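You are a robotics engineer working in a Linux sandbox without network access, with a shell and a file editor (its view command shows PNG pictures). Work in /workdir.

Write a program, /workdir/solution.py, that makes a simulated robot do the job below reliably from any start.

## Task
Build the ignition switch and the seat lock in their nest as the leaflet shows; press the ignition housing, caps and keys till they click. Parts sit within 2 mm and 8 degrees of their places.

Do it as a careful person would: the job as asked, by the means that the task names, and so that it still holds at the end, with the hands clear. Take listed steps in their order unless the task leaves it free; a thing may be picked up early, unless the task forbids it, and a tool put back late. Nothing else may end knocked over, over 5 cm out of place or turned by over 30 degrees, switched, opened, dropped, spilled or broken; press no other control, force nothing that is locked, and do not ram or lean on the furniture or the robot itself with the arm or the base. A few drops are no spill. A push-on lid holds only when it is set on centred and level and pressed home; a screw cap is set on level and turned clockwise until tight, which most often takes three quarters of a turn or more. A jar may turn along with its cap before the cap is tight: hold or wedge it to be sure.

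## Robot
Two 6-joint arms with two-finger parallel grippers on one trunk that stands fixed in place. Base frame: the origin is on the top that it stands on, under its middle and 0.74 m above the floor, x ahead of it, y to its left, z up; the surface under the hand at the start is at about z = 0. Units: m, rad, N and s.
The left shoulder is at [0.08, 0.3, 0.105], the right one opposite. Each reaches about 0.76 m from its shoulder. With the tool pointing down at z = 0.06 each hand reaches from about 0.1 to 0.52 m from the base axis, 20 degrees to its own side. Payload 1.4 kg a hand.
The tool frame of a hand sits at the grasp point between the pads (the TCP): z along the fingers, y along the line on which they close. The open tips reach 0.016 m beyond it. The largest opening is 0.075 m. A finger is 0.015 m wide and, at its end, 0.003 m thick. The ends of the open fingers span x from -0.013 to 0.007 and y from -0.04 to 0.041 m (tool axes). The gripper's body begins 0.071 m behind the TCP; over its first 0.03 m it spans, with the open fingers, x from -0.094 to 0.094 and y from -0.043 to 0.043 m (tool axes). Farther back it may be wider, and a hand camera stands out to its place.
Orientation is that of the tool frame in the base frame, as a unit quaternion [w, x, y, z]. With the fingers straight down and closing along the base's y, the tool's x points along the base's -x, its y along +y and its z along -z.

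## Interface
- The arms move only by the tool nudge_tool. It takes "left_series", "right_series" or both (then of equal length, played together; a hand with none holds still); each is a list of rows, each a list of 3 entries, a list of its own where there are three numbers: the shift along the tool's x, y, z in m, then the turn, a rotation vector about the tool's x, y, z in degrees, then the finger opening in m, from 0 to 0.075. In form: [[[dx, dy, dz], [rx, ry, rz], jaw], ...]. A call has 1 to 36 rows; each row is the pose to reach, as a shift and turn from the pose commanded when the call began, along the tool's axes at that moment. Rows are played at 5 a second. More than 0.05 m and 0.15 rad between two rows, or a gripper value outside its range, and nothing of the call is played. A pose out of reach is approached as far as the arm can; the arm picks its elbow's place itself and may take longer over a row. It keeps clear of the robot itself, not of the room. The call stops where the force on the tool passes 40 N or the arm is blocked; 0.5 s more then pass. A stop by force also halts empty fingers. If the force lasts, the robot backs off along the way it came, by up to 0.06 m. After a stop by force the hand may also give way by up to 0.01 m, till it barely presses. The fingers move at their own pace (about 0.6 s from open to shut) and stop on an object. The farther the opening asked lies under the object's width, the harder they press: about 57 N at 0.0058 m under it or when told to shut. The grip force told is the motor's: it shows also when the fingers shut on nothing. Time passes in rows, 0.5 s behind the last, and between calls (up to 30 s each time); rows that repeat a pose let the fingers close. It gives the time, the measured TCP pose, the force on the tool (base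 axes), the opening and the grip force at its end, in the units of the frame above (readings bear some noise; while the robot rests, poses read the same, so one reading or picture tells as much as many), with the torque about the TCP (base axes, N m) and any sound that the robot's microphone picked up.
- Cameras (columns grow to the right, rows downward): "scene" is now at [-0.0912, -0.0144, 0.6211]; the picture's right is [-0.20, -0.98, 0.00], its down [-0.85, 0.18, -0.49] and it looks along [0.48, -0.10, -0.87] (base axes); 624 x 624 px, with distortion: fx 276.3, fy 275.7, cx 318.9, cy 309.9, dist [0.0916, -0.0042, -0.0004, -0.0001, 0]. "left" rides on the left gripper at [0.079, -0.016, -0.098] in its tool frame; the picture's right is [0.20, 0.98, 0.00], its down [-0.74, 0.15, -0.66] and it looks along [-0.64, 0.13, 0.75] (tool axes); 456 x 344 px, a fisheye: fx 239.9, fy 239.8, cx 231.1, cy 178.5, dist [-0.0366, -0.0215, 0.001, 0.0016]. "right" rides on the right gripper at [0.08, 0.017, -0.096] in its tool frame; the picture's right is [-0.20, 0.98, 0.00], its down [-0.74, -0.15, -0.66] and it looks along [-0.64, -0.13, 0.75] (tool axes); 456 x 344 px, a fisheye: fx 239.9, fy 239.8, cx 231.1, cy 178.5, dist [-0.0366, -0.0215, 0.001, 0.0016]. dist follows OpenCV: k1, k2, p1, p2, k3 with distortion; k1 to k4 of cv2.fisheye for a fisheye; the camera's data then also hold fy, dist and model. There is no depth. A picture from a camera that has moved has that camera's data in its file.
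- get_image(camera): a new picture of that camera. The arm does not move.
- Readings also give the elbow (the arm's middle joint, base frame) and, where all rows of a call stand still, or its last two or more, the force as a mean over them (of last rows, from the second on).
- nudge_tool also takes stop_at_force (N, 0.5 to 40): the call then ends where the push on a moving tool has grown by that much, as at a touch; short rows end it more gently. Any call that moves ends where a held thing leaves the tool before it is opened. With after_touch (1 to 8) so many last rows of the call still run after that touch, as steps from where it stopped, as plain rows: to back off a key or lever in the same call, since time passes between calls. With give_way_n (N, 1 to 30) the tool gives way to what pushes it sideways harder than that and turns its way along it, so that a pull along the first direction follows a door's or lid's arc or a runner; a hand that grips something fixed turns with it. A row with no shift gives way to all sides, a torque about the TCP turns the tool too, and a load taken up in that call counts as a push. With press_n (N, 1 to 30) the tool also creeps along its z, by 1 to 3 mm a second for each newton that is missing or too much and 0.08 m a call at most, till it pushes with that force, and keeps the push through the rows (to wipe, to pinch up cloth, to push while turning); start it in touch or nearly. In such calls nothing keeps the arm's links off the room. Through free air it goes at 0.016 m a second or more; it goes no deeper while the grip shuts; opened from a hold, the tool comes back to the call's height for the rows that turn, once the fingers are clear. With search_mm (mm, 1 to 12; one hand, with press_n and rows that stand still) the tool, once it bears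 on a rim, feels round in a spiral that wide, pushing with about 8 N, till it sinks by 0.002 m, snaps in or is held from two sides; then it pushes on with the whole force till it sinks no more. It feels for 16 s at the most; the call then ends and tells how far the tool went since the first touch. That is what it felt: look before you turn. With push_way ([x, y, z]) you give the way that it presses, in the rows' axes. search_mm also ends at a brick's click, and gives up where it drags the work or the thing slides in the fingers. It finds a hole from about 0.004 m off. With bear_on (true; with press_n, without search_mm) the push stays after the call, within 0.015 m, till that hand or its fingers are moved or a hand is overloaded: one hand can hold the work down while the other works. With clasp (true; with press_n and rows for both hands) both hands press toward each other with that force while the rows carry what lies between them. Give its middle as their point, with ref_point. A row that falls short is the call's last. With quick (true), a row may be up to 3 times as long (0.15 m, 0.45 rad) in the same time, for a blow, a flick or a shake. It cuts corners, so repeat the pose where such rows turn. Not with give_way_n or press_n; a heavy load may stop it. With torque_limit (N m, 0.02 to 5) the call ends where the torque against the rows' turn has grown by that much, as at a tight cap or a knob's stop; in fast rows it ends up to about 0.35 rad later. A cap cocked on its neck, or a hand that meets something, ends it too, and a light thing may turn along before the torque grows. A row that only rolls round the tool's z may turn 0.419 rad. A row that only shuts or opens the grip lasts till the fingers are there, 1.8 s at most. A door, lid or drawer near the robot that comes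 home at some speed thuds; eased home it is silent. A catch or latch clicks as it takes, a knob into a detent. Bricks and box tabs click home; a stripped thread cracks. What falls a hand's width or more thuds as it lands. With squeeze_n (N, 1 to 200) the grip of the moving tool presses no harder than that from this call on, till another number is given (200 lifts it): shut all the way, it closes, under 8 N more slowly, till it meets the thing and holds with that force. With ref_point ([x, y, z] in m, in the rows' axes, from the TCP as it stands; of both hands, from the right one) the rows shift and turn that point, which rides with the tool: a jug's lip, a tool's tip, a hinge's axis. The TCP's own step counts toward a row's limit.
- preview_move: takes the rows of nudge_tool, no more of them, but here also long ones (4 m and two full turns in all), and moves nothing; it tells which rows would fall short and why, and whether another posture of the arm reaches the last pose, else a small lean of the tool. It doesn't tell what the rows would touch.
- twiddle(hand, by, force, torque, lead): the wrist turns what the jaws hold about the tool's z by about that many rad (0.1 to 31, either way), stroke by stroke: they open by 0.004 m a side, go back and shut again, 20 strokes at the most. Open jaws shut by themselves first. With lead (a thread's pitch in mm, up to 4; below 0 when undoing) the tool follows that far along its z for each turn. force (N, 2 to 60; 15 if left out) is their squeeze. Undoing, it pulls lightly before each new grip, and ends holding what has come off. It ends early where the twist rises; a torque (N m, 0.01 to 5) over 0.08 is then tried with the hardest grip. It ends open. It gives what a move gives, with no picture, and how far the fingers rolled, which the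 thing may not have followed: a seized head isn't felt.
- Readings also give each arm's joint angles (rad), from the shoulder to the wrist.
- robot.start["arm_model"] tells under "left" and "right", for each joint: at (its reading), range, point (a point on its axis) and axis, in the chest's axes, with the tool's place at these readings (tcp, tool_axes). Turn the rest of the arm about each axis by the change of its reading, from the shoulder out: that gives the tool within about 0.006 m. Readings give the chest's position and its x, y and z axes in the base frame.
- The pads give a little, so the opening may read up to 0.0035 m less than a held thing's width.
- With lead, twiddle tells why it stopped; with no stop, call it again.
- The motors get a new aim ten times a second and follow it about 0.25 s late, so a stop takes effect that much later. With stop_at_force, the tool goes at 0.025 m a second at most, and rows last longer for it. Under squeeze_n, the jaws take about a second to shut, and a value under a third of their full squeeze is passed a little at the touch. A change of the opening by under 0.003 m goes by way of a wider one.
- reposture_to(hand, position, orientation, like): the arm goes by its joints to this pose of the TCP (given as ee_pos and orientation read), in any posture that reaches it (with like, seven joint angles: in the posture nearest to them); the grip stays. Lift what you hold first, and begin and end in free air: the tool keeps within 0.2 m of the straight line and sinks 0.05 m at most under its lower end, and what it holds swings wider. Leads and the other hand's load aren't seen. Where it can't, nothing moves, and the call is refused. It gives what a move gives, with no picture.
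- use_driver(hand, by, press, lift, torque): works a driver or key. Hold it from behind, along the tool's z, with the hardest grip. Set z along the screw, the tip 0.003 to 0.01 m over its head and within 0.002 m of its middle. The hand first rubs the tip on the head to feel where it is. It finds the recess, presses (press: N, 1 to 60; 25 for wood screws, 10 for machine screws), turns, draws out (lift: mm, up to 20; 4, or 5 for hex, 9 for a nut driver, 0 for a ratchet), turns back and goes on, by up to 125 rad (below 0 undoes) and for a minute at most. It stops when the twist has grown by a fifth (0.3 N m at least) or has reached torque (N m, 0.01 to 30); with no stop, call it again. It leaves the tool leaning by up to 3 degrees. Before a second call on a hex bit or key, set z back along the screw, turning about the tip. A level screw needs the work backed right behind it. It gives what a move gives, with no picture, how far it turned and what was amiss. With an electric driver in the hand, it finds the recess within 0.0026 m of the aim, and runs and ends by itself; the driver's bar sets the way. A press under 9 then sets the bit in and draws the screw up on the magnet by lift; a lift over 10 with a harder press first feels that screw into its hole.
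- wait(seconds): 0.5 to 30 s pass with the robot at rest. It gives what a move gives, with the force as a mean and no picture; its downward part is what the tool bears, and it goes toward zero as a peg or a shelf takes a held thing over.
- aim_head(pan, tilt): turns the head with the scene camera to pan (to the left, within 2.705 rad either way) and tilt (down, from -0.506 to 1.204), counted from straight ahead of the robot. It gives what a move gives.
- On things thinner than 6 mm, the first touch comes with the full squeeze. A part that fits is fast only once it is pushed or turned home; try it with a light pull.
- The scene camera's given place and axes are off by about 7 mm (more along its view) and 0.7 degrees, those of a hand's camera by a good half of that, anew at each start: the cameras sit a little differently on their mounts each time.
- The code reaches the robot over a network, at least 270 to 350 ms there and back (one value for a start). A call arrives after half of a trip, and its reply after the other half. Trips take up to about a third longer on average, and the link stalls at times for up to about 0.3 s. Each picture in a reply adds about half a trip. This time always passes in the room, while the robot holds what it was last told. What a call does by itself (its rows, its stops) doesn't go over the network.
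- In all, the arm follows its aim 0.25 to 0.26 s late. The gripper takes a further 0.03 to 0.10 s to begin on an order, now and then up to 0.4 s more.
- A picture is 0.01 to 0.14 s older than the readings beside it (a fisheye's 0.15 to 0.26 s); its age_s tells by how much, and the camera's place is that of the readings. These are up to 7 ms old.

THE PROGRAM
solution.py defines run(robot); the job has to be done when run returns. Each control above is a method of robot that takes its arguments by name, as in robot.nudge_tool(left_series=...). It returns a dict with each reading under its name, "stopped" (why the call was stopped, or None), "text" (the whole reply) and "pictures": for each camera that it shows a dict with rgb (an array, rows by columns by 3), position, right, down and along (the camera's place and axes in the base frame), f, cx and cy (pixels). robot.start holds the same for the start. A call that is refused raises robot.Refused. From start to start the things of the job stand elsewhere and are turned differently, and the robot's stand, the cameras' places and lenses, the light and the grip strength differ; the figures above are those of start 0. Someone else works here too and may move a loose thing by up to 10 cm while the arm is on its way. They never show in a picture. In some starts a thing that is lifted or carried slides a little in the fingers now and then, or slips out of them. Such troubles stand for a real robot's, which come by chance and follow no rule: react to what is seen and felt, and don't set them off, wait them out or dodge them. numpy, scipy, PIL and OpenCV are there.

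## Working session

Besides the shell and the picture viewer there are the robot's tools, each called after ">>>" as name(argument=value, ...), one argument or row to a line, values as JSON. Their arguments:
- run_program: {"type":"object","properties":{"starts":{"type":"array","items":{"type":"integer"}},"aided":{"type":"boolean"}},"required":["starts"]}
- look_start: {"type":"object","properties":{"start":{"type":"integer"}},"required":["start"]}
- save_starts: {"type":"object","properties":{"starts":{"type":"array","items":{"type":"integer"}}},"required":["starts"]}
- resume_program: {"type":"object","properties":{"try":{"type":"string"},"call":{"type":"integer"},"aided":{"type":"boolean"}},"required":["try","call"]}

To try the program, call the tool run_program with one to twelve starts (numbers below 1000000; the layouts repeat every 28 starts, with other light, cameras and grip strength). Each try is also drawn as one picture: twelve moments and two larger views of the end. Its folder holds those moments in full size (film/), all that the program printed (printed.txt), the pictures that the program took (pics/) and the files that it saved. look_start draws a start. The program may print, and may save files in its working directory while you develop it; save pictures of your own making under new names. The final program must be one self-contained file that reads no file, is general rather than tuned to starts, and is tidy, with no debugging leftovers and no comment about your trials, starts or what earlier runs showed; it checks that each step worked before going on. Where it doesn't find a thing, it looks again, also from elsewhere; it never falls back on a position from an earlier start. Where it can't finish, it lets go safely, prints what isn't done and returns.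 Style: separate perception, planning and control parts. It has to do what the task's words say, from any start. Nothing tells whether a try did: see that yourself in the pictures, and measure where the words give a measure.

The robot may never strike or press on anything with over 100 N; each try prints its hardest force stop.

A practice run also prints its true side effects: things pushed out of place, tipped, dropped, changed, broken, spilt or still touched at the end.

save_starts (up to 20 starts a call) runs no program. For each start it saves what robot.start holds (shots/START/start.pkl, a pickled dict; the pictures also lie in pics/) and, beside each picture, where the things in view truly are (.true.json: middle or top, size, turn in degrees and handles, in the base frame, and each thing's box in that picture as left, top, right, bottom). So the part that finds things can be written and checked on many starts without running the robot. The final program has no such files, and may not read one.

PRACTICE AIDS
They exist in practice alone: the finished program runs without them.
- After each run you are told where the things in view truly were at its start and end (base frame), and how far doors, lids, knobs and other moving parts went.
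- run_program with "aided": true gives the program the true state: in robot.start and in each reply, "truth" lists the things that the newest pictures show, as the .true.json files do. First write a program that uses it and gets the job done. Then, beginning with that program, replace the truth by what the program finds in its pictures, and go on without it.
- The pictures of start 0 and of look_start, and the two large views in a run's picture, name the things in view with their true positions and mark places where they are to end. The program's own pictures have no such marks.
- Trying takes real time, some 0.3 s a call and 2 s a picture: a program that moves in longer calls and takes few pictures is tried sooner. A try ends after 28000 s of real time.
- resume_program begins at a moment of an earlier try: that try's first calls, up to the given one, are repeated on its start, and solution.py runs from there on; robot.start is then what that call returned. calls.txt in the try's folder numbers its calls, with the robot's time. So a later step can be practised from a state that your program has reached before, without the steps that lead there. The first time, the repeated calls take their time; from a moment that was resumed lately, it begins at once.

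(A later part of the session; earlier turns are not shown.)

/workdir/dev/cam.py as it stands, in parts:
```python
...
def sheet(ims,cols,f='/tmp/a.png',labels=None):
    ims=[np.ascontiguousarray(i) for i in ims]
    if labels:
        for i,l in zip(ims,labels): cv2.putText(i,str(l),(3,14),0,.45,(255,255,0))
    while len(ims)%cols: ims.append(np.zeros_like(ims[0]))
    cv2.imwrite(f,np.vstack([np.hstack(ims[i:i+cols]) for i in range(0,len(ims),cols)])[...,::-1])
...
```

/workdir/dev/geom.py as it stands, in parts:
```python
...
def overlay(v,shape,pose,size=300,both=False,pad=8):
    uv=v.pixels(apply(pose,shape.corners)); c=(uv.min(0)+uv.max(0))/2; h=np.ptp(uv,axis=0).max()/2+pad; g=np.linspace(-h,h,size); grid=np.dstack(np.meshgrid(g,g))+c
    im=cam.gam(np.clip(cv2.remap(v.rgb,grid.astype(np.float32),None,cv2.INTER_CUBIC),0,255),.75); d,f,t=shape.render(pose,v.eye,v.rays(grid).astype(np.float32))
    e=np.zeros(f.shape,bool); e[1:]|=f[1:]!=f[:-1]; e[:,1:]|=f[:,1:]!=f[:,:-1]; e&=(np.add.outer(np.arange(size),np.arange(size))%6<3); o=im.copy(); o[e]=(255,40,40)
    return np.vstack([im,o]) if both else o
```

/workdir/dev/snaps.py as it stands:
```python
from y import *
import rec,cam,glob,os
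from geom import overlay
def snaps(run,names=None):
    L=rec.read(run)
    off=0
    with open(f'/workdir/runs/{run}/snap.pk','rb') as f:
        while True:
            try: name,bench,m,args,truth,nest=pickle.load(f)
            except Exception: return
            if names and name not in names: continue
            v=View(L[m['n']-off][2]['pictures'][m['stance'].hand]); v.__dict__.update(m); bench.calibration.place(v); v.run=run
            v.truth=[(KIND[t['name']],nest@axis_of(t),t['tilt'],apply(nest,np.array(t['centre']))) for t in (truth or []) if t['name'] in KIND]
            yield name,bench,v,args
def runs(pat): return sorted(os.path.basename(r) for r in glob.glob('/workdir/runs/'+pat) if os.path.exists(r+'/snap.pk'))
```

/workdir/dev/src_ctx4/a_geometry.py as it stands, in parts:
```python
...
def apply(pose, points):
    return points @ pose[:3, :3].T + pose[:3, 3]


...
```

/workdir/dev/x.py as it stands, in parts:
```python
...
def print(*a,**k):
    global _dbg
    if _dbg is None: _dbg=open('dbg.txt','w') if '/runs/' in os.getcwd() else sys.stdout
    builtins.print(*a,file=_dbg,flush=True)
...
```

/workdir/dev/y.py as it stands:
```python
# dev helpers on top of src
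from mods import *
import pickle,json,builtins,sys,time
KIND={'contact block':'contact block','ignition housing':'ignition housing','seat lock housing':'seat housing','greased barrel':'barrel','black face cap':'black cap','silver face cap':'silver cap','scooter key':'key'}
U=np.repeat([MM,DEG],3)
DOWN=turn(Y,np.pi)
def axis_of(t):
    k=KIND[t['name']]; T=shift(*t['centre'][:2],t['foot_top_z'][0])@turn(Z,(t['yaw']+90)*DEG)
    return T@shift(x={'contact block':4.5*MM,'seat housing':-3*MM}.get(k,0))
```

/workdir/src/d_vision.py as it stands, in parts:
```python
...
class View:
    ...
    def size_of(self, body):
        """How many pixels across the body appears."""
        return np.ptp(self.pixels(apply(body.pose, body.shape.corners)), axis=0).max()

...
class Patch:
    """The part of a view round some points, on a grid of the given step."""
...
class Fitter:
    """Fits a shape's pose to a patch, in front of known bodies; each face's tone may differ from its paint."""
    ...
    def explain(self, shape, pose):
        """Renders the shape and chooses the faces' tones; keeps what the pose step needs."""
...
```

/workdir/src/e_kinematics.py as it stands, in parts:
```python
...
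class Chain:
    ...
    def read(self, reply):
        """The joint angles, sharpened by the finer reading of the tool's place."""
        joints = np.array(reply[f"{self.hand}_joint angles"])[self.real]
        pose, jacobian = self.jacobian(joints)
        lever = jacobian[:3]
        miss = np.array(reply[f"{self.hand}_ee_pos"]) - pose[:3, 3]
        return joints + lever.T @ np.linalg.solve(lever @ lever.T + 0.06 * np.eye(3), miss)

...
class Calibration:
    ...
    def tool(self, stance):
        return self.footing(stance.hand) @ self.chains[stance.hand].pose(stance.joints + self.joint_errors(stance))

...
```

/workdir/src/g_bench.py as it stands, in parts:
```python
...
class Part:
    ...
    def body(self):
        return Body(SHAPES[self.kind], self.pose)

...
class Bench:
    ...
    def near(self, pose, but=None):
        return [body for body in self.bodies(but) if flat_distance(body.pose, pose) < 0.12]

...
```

View /tmp/a.png

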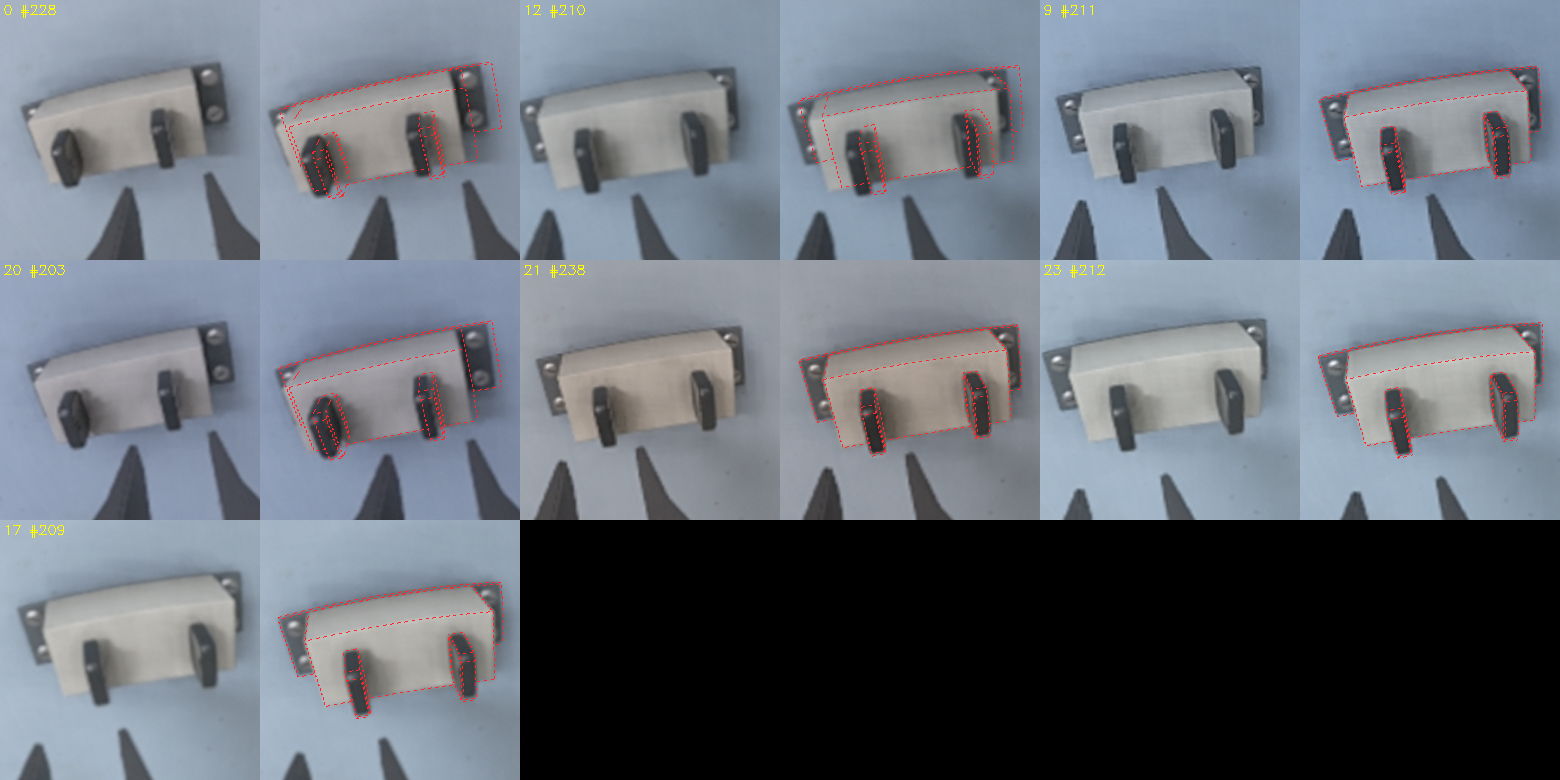

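```bash
cd /workdir/dev; export OMP_NUM_THREADS=1; cat >> snaps.py <<'E'
def show_fit(v,shape,pose,hiding,backdrop,across=80,size=230):
    step=max(.6,v.size_of(Body(shape,pose))/across); f=Fitter(Patch(v,apply(pose,shape.corners),7*step,step,hiding),backdrop); f.explain(shape,pose)
    R=np.zeros_like(f.actual); R[f.used]=f.residual; M=np.zeros_like(R); M[f.used]=f.actual[f.used]-f.residual
    g=lambda a:cv2.resize(np.clip(128+a[...,0]*500,0,255).astype(np.uint8),(size*a.shape[1]//max(a.shape),size*a.shape[0]//max(a.shape)),interpolation=cv2.INTER_NEAREST)
    pad=lambda a:np.dstack([np.pad(a,((0,size-a.shape[0]),(0,size-a.shape[1])))]*3)
    return [overlay(v,shape,pose,size)]+[pad(g(a)) for a in (f.actual,M,R)],f.likeness
E
cat > q5.py <<'E'
from snaps import *
ims=[];lab=[]
for run,ns in (('015_start9',(214,218)),('015_start21',(238,241,245)),('015_start12',(185,))):
  for name,b,v,a in snaps(run,['pinpoint','in_hand']):
    if v.n not in ns: continue
    if name=='pinpoint':
        p=a[0]; P=p.pose; o=b.near(P,but=p); i,l=show_fit(v,p.body.shape,P,v.fingers+o*(p.kind!='key'),o*(p.kind=='key'))
    else:
        P=v.tool@a[0].held; i,l=show_fit(v,SHAPES['key'],P,v.fingers,b.near(P))
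    ims+=i; lab+=['%s #%d %.2f'%(run[9:],v.n,l),'','','']
cam.sheet(ims,8,labels=lab)
E
python q5.py
```

```text
(no output)
```

View /tmp/a.png

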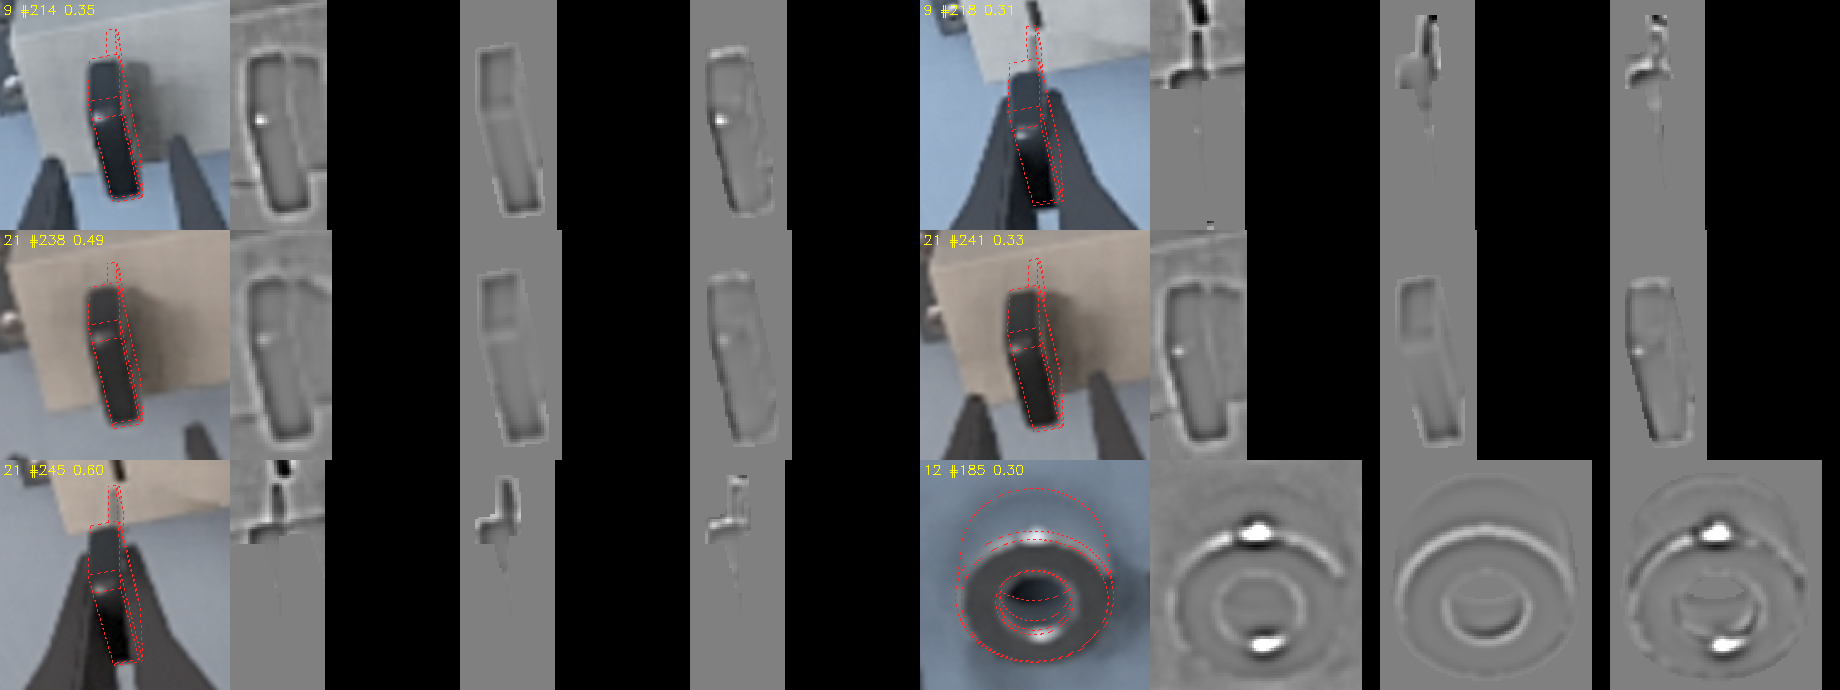

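```bash
cd /workdir/dev; export OMP_NUM_THREADS=1; cat > st1.py <<'E'
import re,glob,sys,collections,numpy as np
S=collections.defaultdict(list)
for f in glob.glob('/workdir/runs/%s*/dbg.txt'%sys.argv[1]):
    step=None
    for l in open(f):
        if l.startswith('=='): step=l[3:].split(' call')[0].split()[-1] if 'cap' not in l and 'housing' not in l else l[3:9]
        m=re.match(r'  examine #\d+ \[.*?\] d (\d+) (.{1,6}?) +(\d\.\d\d)',l)
        if m: S['ex '+('BLANK' if 'BLANK' in l else 'FALSE' if '{IS' in l else m.group(2))].append(float(m.group(3)))
        m=re.match(r'  pinpoint #\d+ \w+ ([-\d.]+)',l)
        if m: S['pin '+step].append(float(m.group(1)))
        m=re.match(r'  in nest #\d+ ([-\d.]+)',l)
        if m: S['nest '+step].append(float(m.group(1)))
        m=re.match(r'  sight (\w+) .*?(True|False) ([-\d.]+)',l)
        if m: S['sight '+m.group(1)].append(float(m.group(3)))
for k in sorted(S): print(k,len(S[k]),np.percentile(S[k],[0,10,50,90,100]).round(2))
E
python st1.py 015; cd ../runs; f(){ awk "/== $2/{p=1} p" 015_start$1/dbg.txt | grep -v "sight nest True" | cut -c1-${4:-135} | head -$3; echo; }; f 14 "seat lock housing" 20; f 16 "seat lock housing" 16
```

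```text
ex BLANK 179 [0.01 0.14 0.27 0.39 0.75]
ex FALSE 6 [0.42 0.42 0.44 0.56 0.59]
ex barrel 40 [0.44 0.82 0.88 0.9  0.92]
ex black 19 [0.58 0.64 0.72 0.76 0.8 ]
ex contac 55 [0.65 0.71 0.9  0.95 0.95]
ex igniti 24 [0.59 0.67 0.74 0.81 0.83]
ex key 1 [0.55 0.55 0.55 0.55 0.55]
ex seat h 38 [0.43 0.58 0.7  0.76 0.81]
ex silver 23 [0.44 0.57 0.67 0.8  0.86]
nest barrel 15 [0.89 0.9  0.93 0.97 0.98]
nest black  7 [0.93 0.94 0.96 0.96 0.97]
nest block 11 [0.88 0.89 0.91 0.92 0.93]
nest igniti 11 [0.78 0.79 0.83 0.92 0.93]
nest key 9 [0.52 0.54 0.77 0.81 0.84]
nest seat l 8 [0.67 0.69 0.72 0.77 0.78]
nest silver 7 [0.52 0.52 0.66 0.85 0.92]
pin barrel 19 [0.79 0.83 0.88 0.91 0.91]
pin black  8 [0.71 0.73 0.76 0.82 0.89]
pin block 29 [0.71 0.85 0.88 0.92 0.93]
pin igniti 11 [0.66 0.68 0.73 0.81 0.85]
pin key 25 [0.31 0.34 0.4  0.49 0.6 ]
pin seat l 17 [0.57 0.58 0.71 0.81 0.87]
pin silver 10 [0.19 0.28 0.54 0.67 0.78]
sight key 25 [0.42 0.47 0.61 0.77 0.79]
sight nest 382 [0.21 0.71 0.77 0.89 0.93]
== seat lock housing call 97 261s
  examine #99 [ 34. 149.] d 83 seat h 0.67 silver 0.34 barrel 0.19 {err [-4.6  5.6  0.3] yaw 180 tilt 0/0}
  examine #101 [ 30. 153.] d 80 seat h 0.69 silver 0.40 barrel 0.13 {err [-0.2  0.9  0.3] yaw -0 tilt 0/0}
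  examine #103 [ 35. 148.] d 81 seat h 0.72 silver 0.31 barrel 0.17 {err [-4.2  5.5  0. ] yaw 179 tilt 0/0}
  examine #105 [ 31. 153.] d 79 seat h 0.53 silver 0.37 barrel 0.18 {err [-1.1 -0.6 -0.3] yaw 11 tilt 0/0}
  examine #107 [ 34. 146.] d 80 seat h 0.70 silver 0.35 barrel 0.19 {err [-4.4  5.6  0.4] yaw -180 tilt 0/0}
  examine #109 [ 31. 153.] d 80 seat h 0.68 silver 0.38 barrel 0.24 {err [-0.2  0.6  0.1] yaw -0 tilt 0/0}
!! seat lock housing: the seat housing keeps changing its place; trying again
  examine #112 [ 35. 148.] d 82 seat h 0.71 silver 0.39 barrel 0.17 {err [-4.6  4.9  0.2] yaw 180 tilt 0/0}
  examine #114 [ 30. 152.] d 80 seat h 0.68 silver 0.36 barrel 0.15 {err [-0.3  0.6  0.3] yaw 0 tilt 0/0}
  examine #116 [ 35. 148.] d 81 seat h 0.70 silver 0.32 barrel 0.23 {err [-0.1  0.3 -0.2] yaw 2 tilt 0/0}
 grip left cost 0.3 lean 0  325s
  pinpoint #120 True 0.57 {err [-4.1  5.2 -0.1] yaw 179 tilt 0/0}
  pinpoint #123 True 0.74 {err [ 0.3  0.8 -0. ] yaw 1 tilt 0/0}
  pinpoint #126 True 0.58 {err [-4.1  5.1 -0. ] yaw 179 tilt 0/0}
  opening 19.8
  in hand #130 [0.76, 0.77]  [ 0.9  0.2 -0.1  0.2 -0.2  1.2] {err [-3.9  5.9  0.7] yaw 180 tilt 1/1} T [ 4.7 -0.2 18. ]
  in hand #132 [0.7, 0.69]  [-0.1 -0.  -0.1 -0.1  0.2  0.8] {err [ 5.7 -0.   0.6] yaw 180 tilt 1/1} T [ 3.2 -0.9 17.8]
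  in hand #136 [0.76, 0.76]  [-0.3 -0.   0.3  0.1 -0.4  0.6] {err [ 6.6 -0.  -0.8] yaw 179 tilt 0/0} T [ 3.7 -1.1 16.7]
  in hand #138 [0.75, 0.74]  [-0.1 -0.1  0.   0.  -0.   0. ] {err [ 6.6 -0.8 -0.5] yaw 179 tilt 0/1} T [ 3.8 -0.4 17. ]

== seat lock housing call 113 324s
  examine #115 [ -29. -295.] d 83 seat h 0.77 silver 0.31 barrel 0.14 {err [-3.2 -0.4 -0. ] yaw 1 tilt 0/0}
 grip right cost 0.5 lean 0  333s
  pinpoint #119 True 0.78 {err [-3.7 -1.1 -0.2] yaw 1 tilt 0/0}
!! seat lock housing: the grip on the seat housing has the wrong width; trying again
  examine #125 [ -33. -294.] d 84 seat h 0.74 silver 0.27 barrel 0.23 {err [-3.5 -1.9 -0.3] yaw -0 tilt 0/0}
 grip right cost 0.7 lean 0  352s
  pinpoint #129 True 0.7 {err [-4.2 -0.7 -0. ] yaw -0 tilt 0/0}
  opening 20.4
  in hand #133 [0.69, 0.74]  [-0.2 -0.4  0.2 -0.1 -0.  -5. ] {err [-2.9  0.5  0.8] yaw -11 tilt 1/3} T [ 0.7 -0.1 17.8]
  [134 372s] stopped in row 9 (right hand): the held thing left the tool; the commanded pose is now the measured one 
!! seat lock housing: stopped in row 9 (right hand): the held thing left the tool; the commanded pose is now the measured one; trying a
 look at [ -11. -261.] 372s
  examine #136 [ -11. -261.] d 116 seat h 0.14 BLANK
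  examine #136 [ -60. -250.] d 66 seat h 0.40 silver 0.22 barrel 0.17 BLANK
 look at [ -11. -261.] 377s
```

```bash
cd /workdir/dev; export OMP_NUM_THREADS=1; cat > q6.py <<'E'
from snaps import *
for run,a,b in (('015_start27',92,99),('015_start16',119,123),('015_start16',129,134)):
    L=rec.read(run); print(run)
    for n in range(a,min(b+1,len(L))):
        nm,kw,r=L[n]
        if nm=='get_image': continue
        h='left' if 'left_series' in kw else 'right'
        print(' ',n,nm[:5],len(kw.get(h+'_series',[])),'jaw %.1f'%(kw[h+'_series'][-1][2]*1e3) if h+'_series' in kw else '','z %.1f'%(r[h+'_ee_pos'][2]*1e3),'open %.1f'%(r[h+'_opening']*1e3),r[h+'_grasp_force'],r[h+'_force'],(r['stopped'] or '')[:50],r.get('heard',''))
E
python q6.py; cd ../runs;  grep -v "sight nest True" 015_start26/dbg.txt | awk '/grip/{p=1} p' | cut -c1-125 | head -32
```

```text
015_start27
  92 nudge 5 jaw 34.0 z 49.8 open 34.0 0.0 [0.1, 0.7, 0.8]  
  93 nudge 5 jaw 34.0 z 50.8 open 34.0 0.1 [-0.1, 1.0, 0.6]  
  95 nudge 4 jaw 34.0 z 30.8 open 34.0 0.1 [-0.3, 0.1, 0.7]  
  96 nudge 2 jaw 0.0 z 30.3 open 20.5 55.4 [1.2, -0.7, 2.7]  
  97 nudge 5 jaw 0.0 z 69.8 open 0.0 43.6 [-0.7, -0.3, -1.2]  
  98 nudge 5 jaw 0.0 z 71.1 open 0.0 43.1 [0.6, -0.2, 0.4] stopped in row 1 (right hand): the held thing left 
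  99 nudge 16 jaw 0.0 z 114.6 open 0.0 42.7 [-0.5, 0.8, 1.5]  
015_start16
  120 nudge 4 jaw 34.0 z 29.4 open 34.5 0.0 [0.0, 0.8, 2.2]  
  121 nudge 2 jaw 0.0 z 28.9 open 26.9 50.6 [0.4, 0.7, 2.9]  
  122 nudge 2 jaw 38.9 z 28.9 open 38.9 0.0 [0.3, -0.5, 0.5]  
  123 nudge 5 jaw 38.9 z 75.7 open 38.9 0.0 [0.3, -0.5, -1.4]  
015_start16
  130 nudge 4 jaw 34.0 z 31.1 open 33.8 0.0 [-0.1, 0.6, 1.5]  
  131 nudge 2 jaw 0.0 z 32.3 open 20.4 50.1 [0.2, 0.0, 0.4]  
  132 nudge 5 jaw 0.0 z 74.4 open 20.4 50.4 [0.4, -0.3, -1.2]  
  134 nudge 33 jaw 0.0 z 116.1 open 0.0 38.2 [0.7, -0.6, 1.1] stopped in row 9 (right hand): the held thing left 
 grip left cost 4.7 lean 0 STOPOVER 158s
  pinpoint #45 True 0.91 {err [ 1.2 -0.8 -0.9] yaw 1 tilt 0/0}
  opening 37.6
  in hand #49 [0.9, 0.89]  [-1.1  0.  -0.1 -0.   0.3  0.2] {err [ 1.4 -0.4 -1.6] yaw 1 tilt 0/0} T [ 0.6  0.2 12.5]
  in hand #51 [0.87, 0.88]  [0.  0.  0.  0.  0.1 0.2] {err [ 2.4 -1.4 -2.9] yaw 0 tilt 1/1} T [ 1.8  1.  11.4]
!! contact block: the part has slipped out; trying again
 look at [-149.  150.] 195s
  examine #57 [-149.  150.] d 113 contac 0.79 black  0.52 igniti 0.29 {err [ 0.5 -0.5 -0.8] yaw -180 tilt 180/180}
  examine #59 [-155.  160.] d 76 contac 0.76 black  0.47 igniti 0.29 {err [ 1.5  0.4 -1.2] yaw 179 tilt 180/180}
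 grip left cost 29.5 lean 0 STOPOVER 216s
  pinpoint #63 True 0.85 {err [ 1.8 -0.3 -1.2] yaw 179 tilt 180/180}
  pinpoint #66 True 0.85 {err [ 1.8 -0.4 -1.2] yaw 179 tilt 180/180}
  opening 28.7
  in hand #70 [0.79, 0.82]  [-0.9  0.3  0.4  0.1 -0.8  0.3] {err [ 1.5 -1.2 -1.3] yaw 179 tilt 179/180} T [4.8 0.7 8.9]
  in hand #72 [0.76, 0.76]  [ 0.1 -0.  -0.1  0.  -0.2  0.2] {err [ 1.5 -0.9 -0.6] yaw 179 tilt 179/179} T [5.  0.8 9.5]
  in hand #76 [0.7, 0.73]  [ 0.8 -0.1 -0.5  0.  -0.   0.6] {err [ 2.  -0.7 -0.6] yaw 178 tilt 179/179} T [5.4 0.4 9.1]
 aligned [ 0.6  1.  -2.8  0.   0.1  0.9] 259s
  lowered True [-0.1  1.   0.7 -0.2  0.1  0. ]
 look at [-151.  101.] 265s
  examine #81 [-151.  101.] d 114 contac 0.76 black  0.53 igniti 0.27 {err [ 1.7 -0.1 -1. ] yaw 180 tilt 180/180}
  examine #83 [-151.  101.] d 82 contac 0.77 black  0.49 silver 0.15 {err [ 1.4  0.  -0.9] yaw -180 tilt 180/180}
  examine #83 [-235.   50.] d 100 contac 0.27 black  0.25 seat h 0.17 BLANK
 grip left cost 28.8 lean 0 STOPOVER 286s
  pinpoint #87 True 0.88 {err [ 1.4 -0.1 -1.1] yaw -180 tilt 180/180}
  opening 38.1
  in hand #91 [0.93, 0.95]  [-1.4  0.   0.2  0.2 -0.   1.4] {err [ 2.4 -1.9 -1.3] yaw 179 tilt 180/180} T [ 2.8 -0.3  8.6]
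  in hand #93 [0.89, 0.91]  [ 0.2  0.1 -0.2 -0.2  0.9 -1.3] {err [ 2.5 -1.  -0.7] yaw -179 tilt 179/179} T [2.4 1.5 9. ]
  in hand #97 [0.84, 0.85]  [ 0.2  0.  -0.1  0.1  0.1 -0.2] {err [ 2.7  0.3 -0.8] yaw -180 tilt 180/179} T [2.9 0.3 8.7]
  in hand #101 [0.83, 0.85]  [-0.2 -0.   0.2  0.  -0.4  0.2] {err [ 2.2 -0.3 -0.2] yaw -180 tilt 179/178} T [2.3 0.7 9.4]
 aligned [ 0.3 -0.1 -2.3  0.6 -0.1  0.1] 338s
  lowered True [ 0.2  0.8  0.3  0.  -0.  -0.1]
 look at [ -1. 300.] 344s
```

```bash
cd /workdir/dev; export OMP_NUM_THREADS=1; cat > q6.py <<'E'
from snaps import *
def calls(run,a,b):
    L=rec.read(run); print(run)
    for n in range(a,min(b+1,len(L))):
        nm,kw,r=L[n]
        if nm=='get_image': continue
        h=kw.get('hand') or ('left' if 'left_series' in kw else 'right')
        print(' ',n,'%.0fs'%r['clock'],nm[:5],len(kw.get(h+'_series',[])),'jaw %.1f'%(kw[h+'_series'][-1][2]*1e3) if h+'_series' in kw else '',(np.array(r[h+'_ee_pos'])*1e3).round(),'open %.1f'%(r[h+'_opening']*1e3),r[h+'_grasp_force'],r[h+'_force'],(r['stopped'] or '')[:50],r.get('heard',''))
if __name__=='__main__': calls(sys.argv[1],int(sys.argv[2]),int(sys.argv[3]))
E
python q6.py 015_start26 47 56; cd ../runs; awk "/== seat lock barrel/{p=1} p" 015_start19/dbg.txt | grep -v "sight nest True" | cut -c1-130 | head -8;  awk "/== seat lock key/{p=1} p" 015_start12/dbg.txt | grep -v "sight nest True" | cut -c1-130 | head -6; grep -h SLID 015*/dbg.txt | cut -c1-140
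```

```text
015_start26
  47 177s nudge 2 jaw 0.0 [369. 113.  22.] open 37.6 50.5 [1.6, -0.9, 3.8]  
  48 179s nudge 5 jaw 0.0 [371. 112.  60.] open 37.6 49.6 [-2.5, 0.3, -2.0]  
  50 186s nudge 13 jaw 0.0 [147. 150.  39.] open 37.6 50.3 [0.4, -0.5, 0.3]  
  52 189s nudge 5 jaw 0.0 [147. 148.  31.] open 18.5 50.2 [0.5, 0.2, 6.6]  
  53 191s nudge 5 jaw 0.0 [148. 149.  31.] open 18.5 50.5 [0.7, -0.2, 7.5]  
  54 193s nudge 5 jaw 0.0 [149. 149.  31.] open 18.5 50.0 [1.0, 0.5, 9.8]  
  55 195s nudge 5 jaw 0.0 [150. 149.  73.] open 18.5 50.0 [0.1, -0.6, -1.7]  
  56 197s nudge 2 jaw 75.0 [119. 156.  74.] open 74.8 0.1 [1.1, -1.3, 0.2]  
== seat lock barrel call 124 311s
 look at [ 19. 330.] 311s
survey ['nest', 'leaflet', 'barrel stand', 'key holder'] 2 []
survey ['nest', 'leaflet', 'barrel stand', 'key holder'] 2 []
 look at [ 30. 375.] 318s
 look at [ 30. 225.] 326s
 look at [-120.  375.] 330s
 look at [180. 375.] 333s
== seat lock key call 239 592s
 look at [  34. -267.] 592s
 look at [ -78. -225.] 597s
  examine #244 [ -78. -225.] d 181 silver 0.64 BLANK
 look at [-112. -103.] 609s
  examine #247 [-112. -103.] d 105 silver 0.64 BLANK
  in hand #96 [0.2, 0.59] SLID [ 2.9  0.8  9.1  0.4 -7.6  1. ] {err [-1.  -4.9 12.7] yaw -0 tilt 7/0} T [-0.9 -1.1 31.4]
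  in hand #102 [0.58, 0.8] SLID [-4.6 -0.6  6.4  0.  -0.2 -0.1] {err [ 0.1 -0.8  2. ] yaw 0 tilt 1/0} T [-1.9  0.2 28.8]
  in hand #196 [0.58, 0.66] SLID [-0.6  0.1 -0.8  0.  -1.8  0. ] {err [0.9 1.9 1.4] yaw 6 tilt 2/0} T [-0.2 -2.  14. ]
  in hand #245 [0.56, 0.77] SLID [-0.3 -0.1  0.5  0.1 -3.2  0.1] {err [ 1.2  0.9 -0.4] yaw 1 tilt 3/1} T [-0.3 -1.1 25.3]
  in hand #238 [0.21, 0.74] SLID [-1.   0.2  1.4  0.3 -7.3 -5.4] {err [ 3.3  0.3 -1.2] yaw 3 tilt 7/1} T [ 0.2 -0.3 26.4]
  in hand #240 [0.76, 0.85] SLID [ 0.1 -0.1  0.4  0.6  3.6 -1.5] {err [ 1.4 -0.7 -2.1] yaw 5 tilt 3/8} T [-0.3  0.3 26.2]
  in hand #244 [0.81, 0.92] SLID [ 0.9 -0.3 -1.3 -0.3  3.2  6.2] {err [0.5 0.2 0.3] yaw -2 tilt 3/5} T [ 0.1 -0.9 27. ]
  in hand #109 [0.61, 0.7] SLID [-0.7 -0.2  0.5  0.3 -1.9  0.2] {err [ 1.1  1.4 -1. ] yaw -1 tilt 2/0} T [-1.5 -2.7 15.9]
  in hand #218 [0.36, 0.87] SLID [-2.5  0.1  0.3 -0.1 -1.2 -2. ] {err [ 2.   0.2 -1.3] yaw 2 tilt 1/0} T [-0.  -0.1 25.6]
```

```bash
cd /workdir; wc -l src/*.py; ls dev; cat solution.py
```

```text
   116 src/a_geometry.py
   158 src/b_shapes.py
    96 src/c_models.py
   252 src/d_vision.py
   244 src/e_kinematics.py
   107 src/f_survey.py
   426 src/g_bench.py
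   314 src/h_planning.py
   185 src/i_control.py
   310 src/j_job.py
  2208 total
__pycache__
a1.py
ba.py
cam.py
core0.py
e1.py
e2.py
ed.py
feas.py
geom.json
geom.py
k0.py
k4.py
k5.py
kin1.py
kin2.py
kin3.py
lay.py
lib.py
mods.py
mounts.pkl
n1.py
nestba.py
nestfit.py
nestfits.pkl
nestfits2.pkl
old.py
p1.py
p2.py
p3.py
p4.py
p5.py
p6.py
plot.py
pr1.py
pr2.py
q1.py
q2.py
q3.py
q4.py
q5.py
q6.py
rec.py
s1.py
s2.py
s3.py
s4.py
sc.py
show.py
snaps.py
src_ctx3
src_ctx4
st1.py
t1.py
t2.py
t3.py
t4.py
t5.py
t6.py
t7.py
t8.py
v1.py
v2.py
v3.py
w.py
x.py
y.py
import sys; sys.path.insert(0,'/workdir/dev')
from w import run
```

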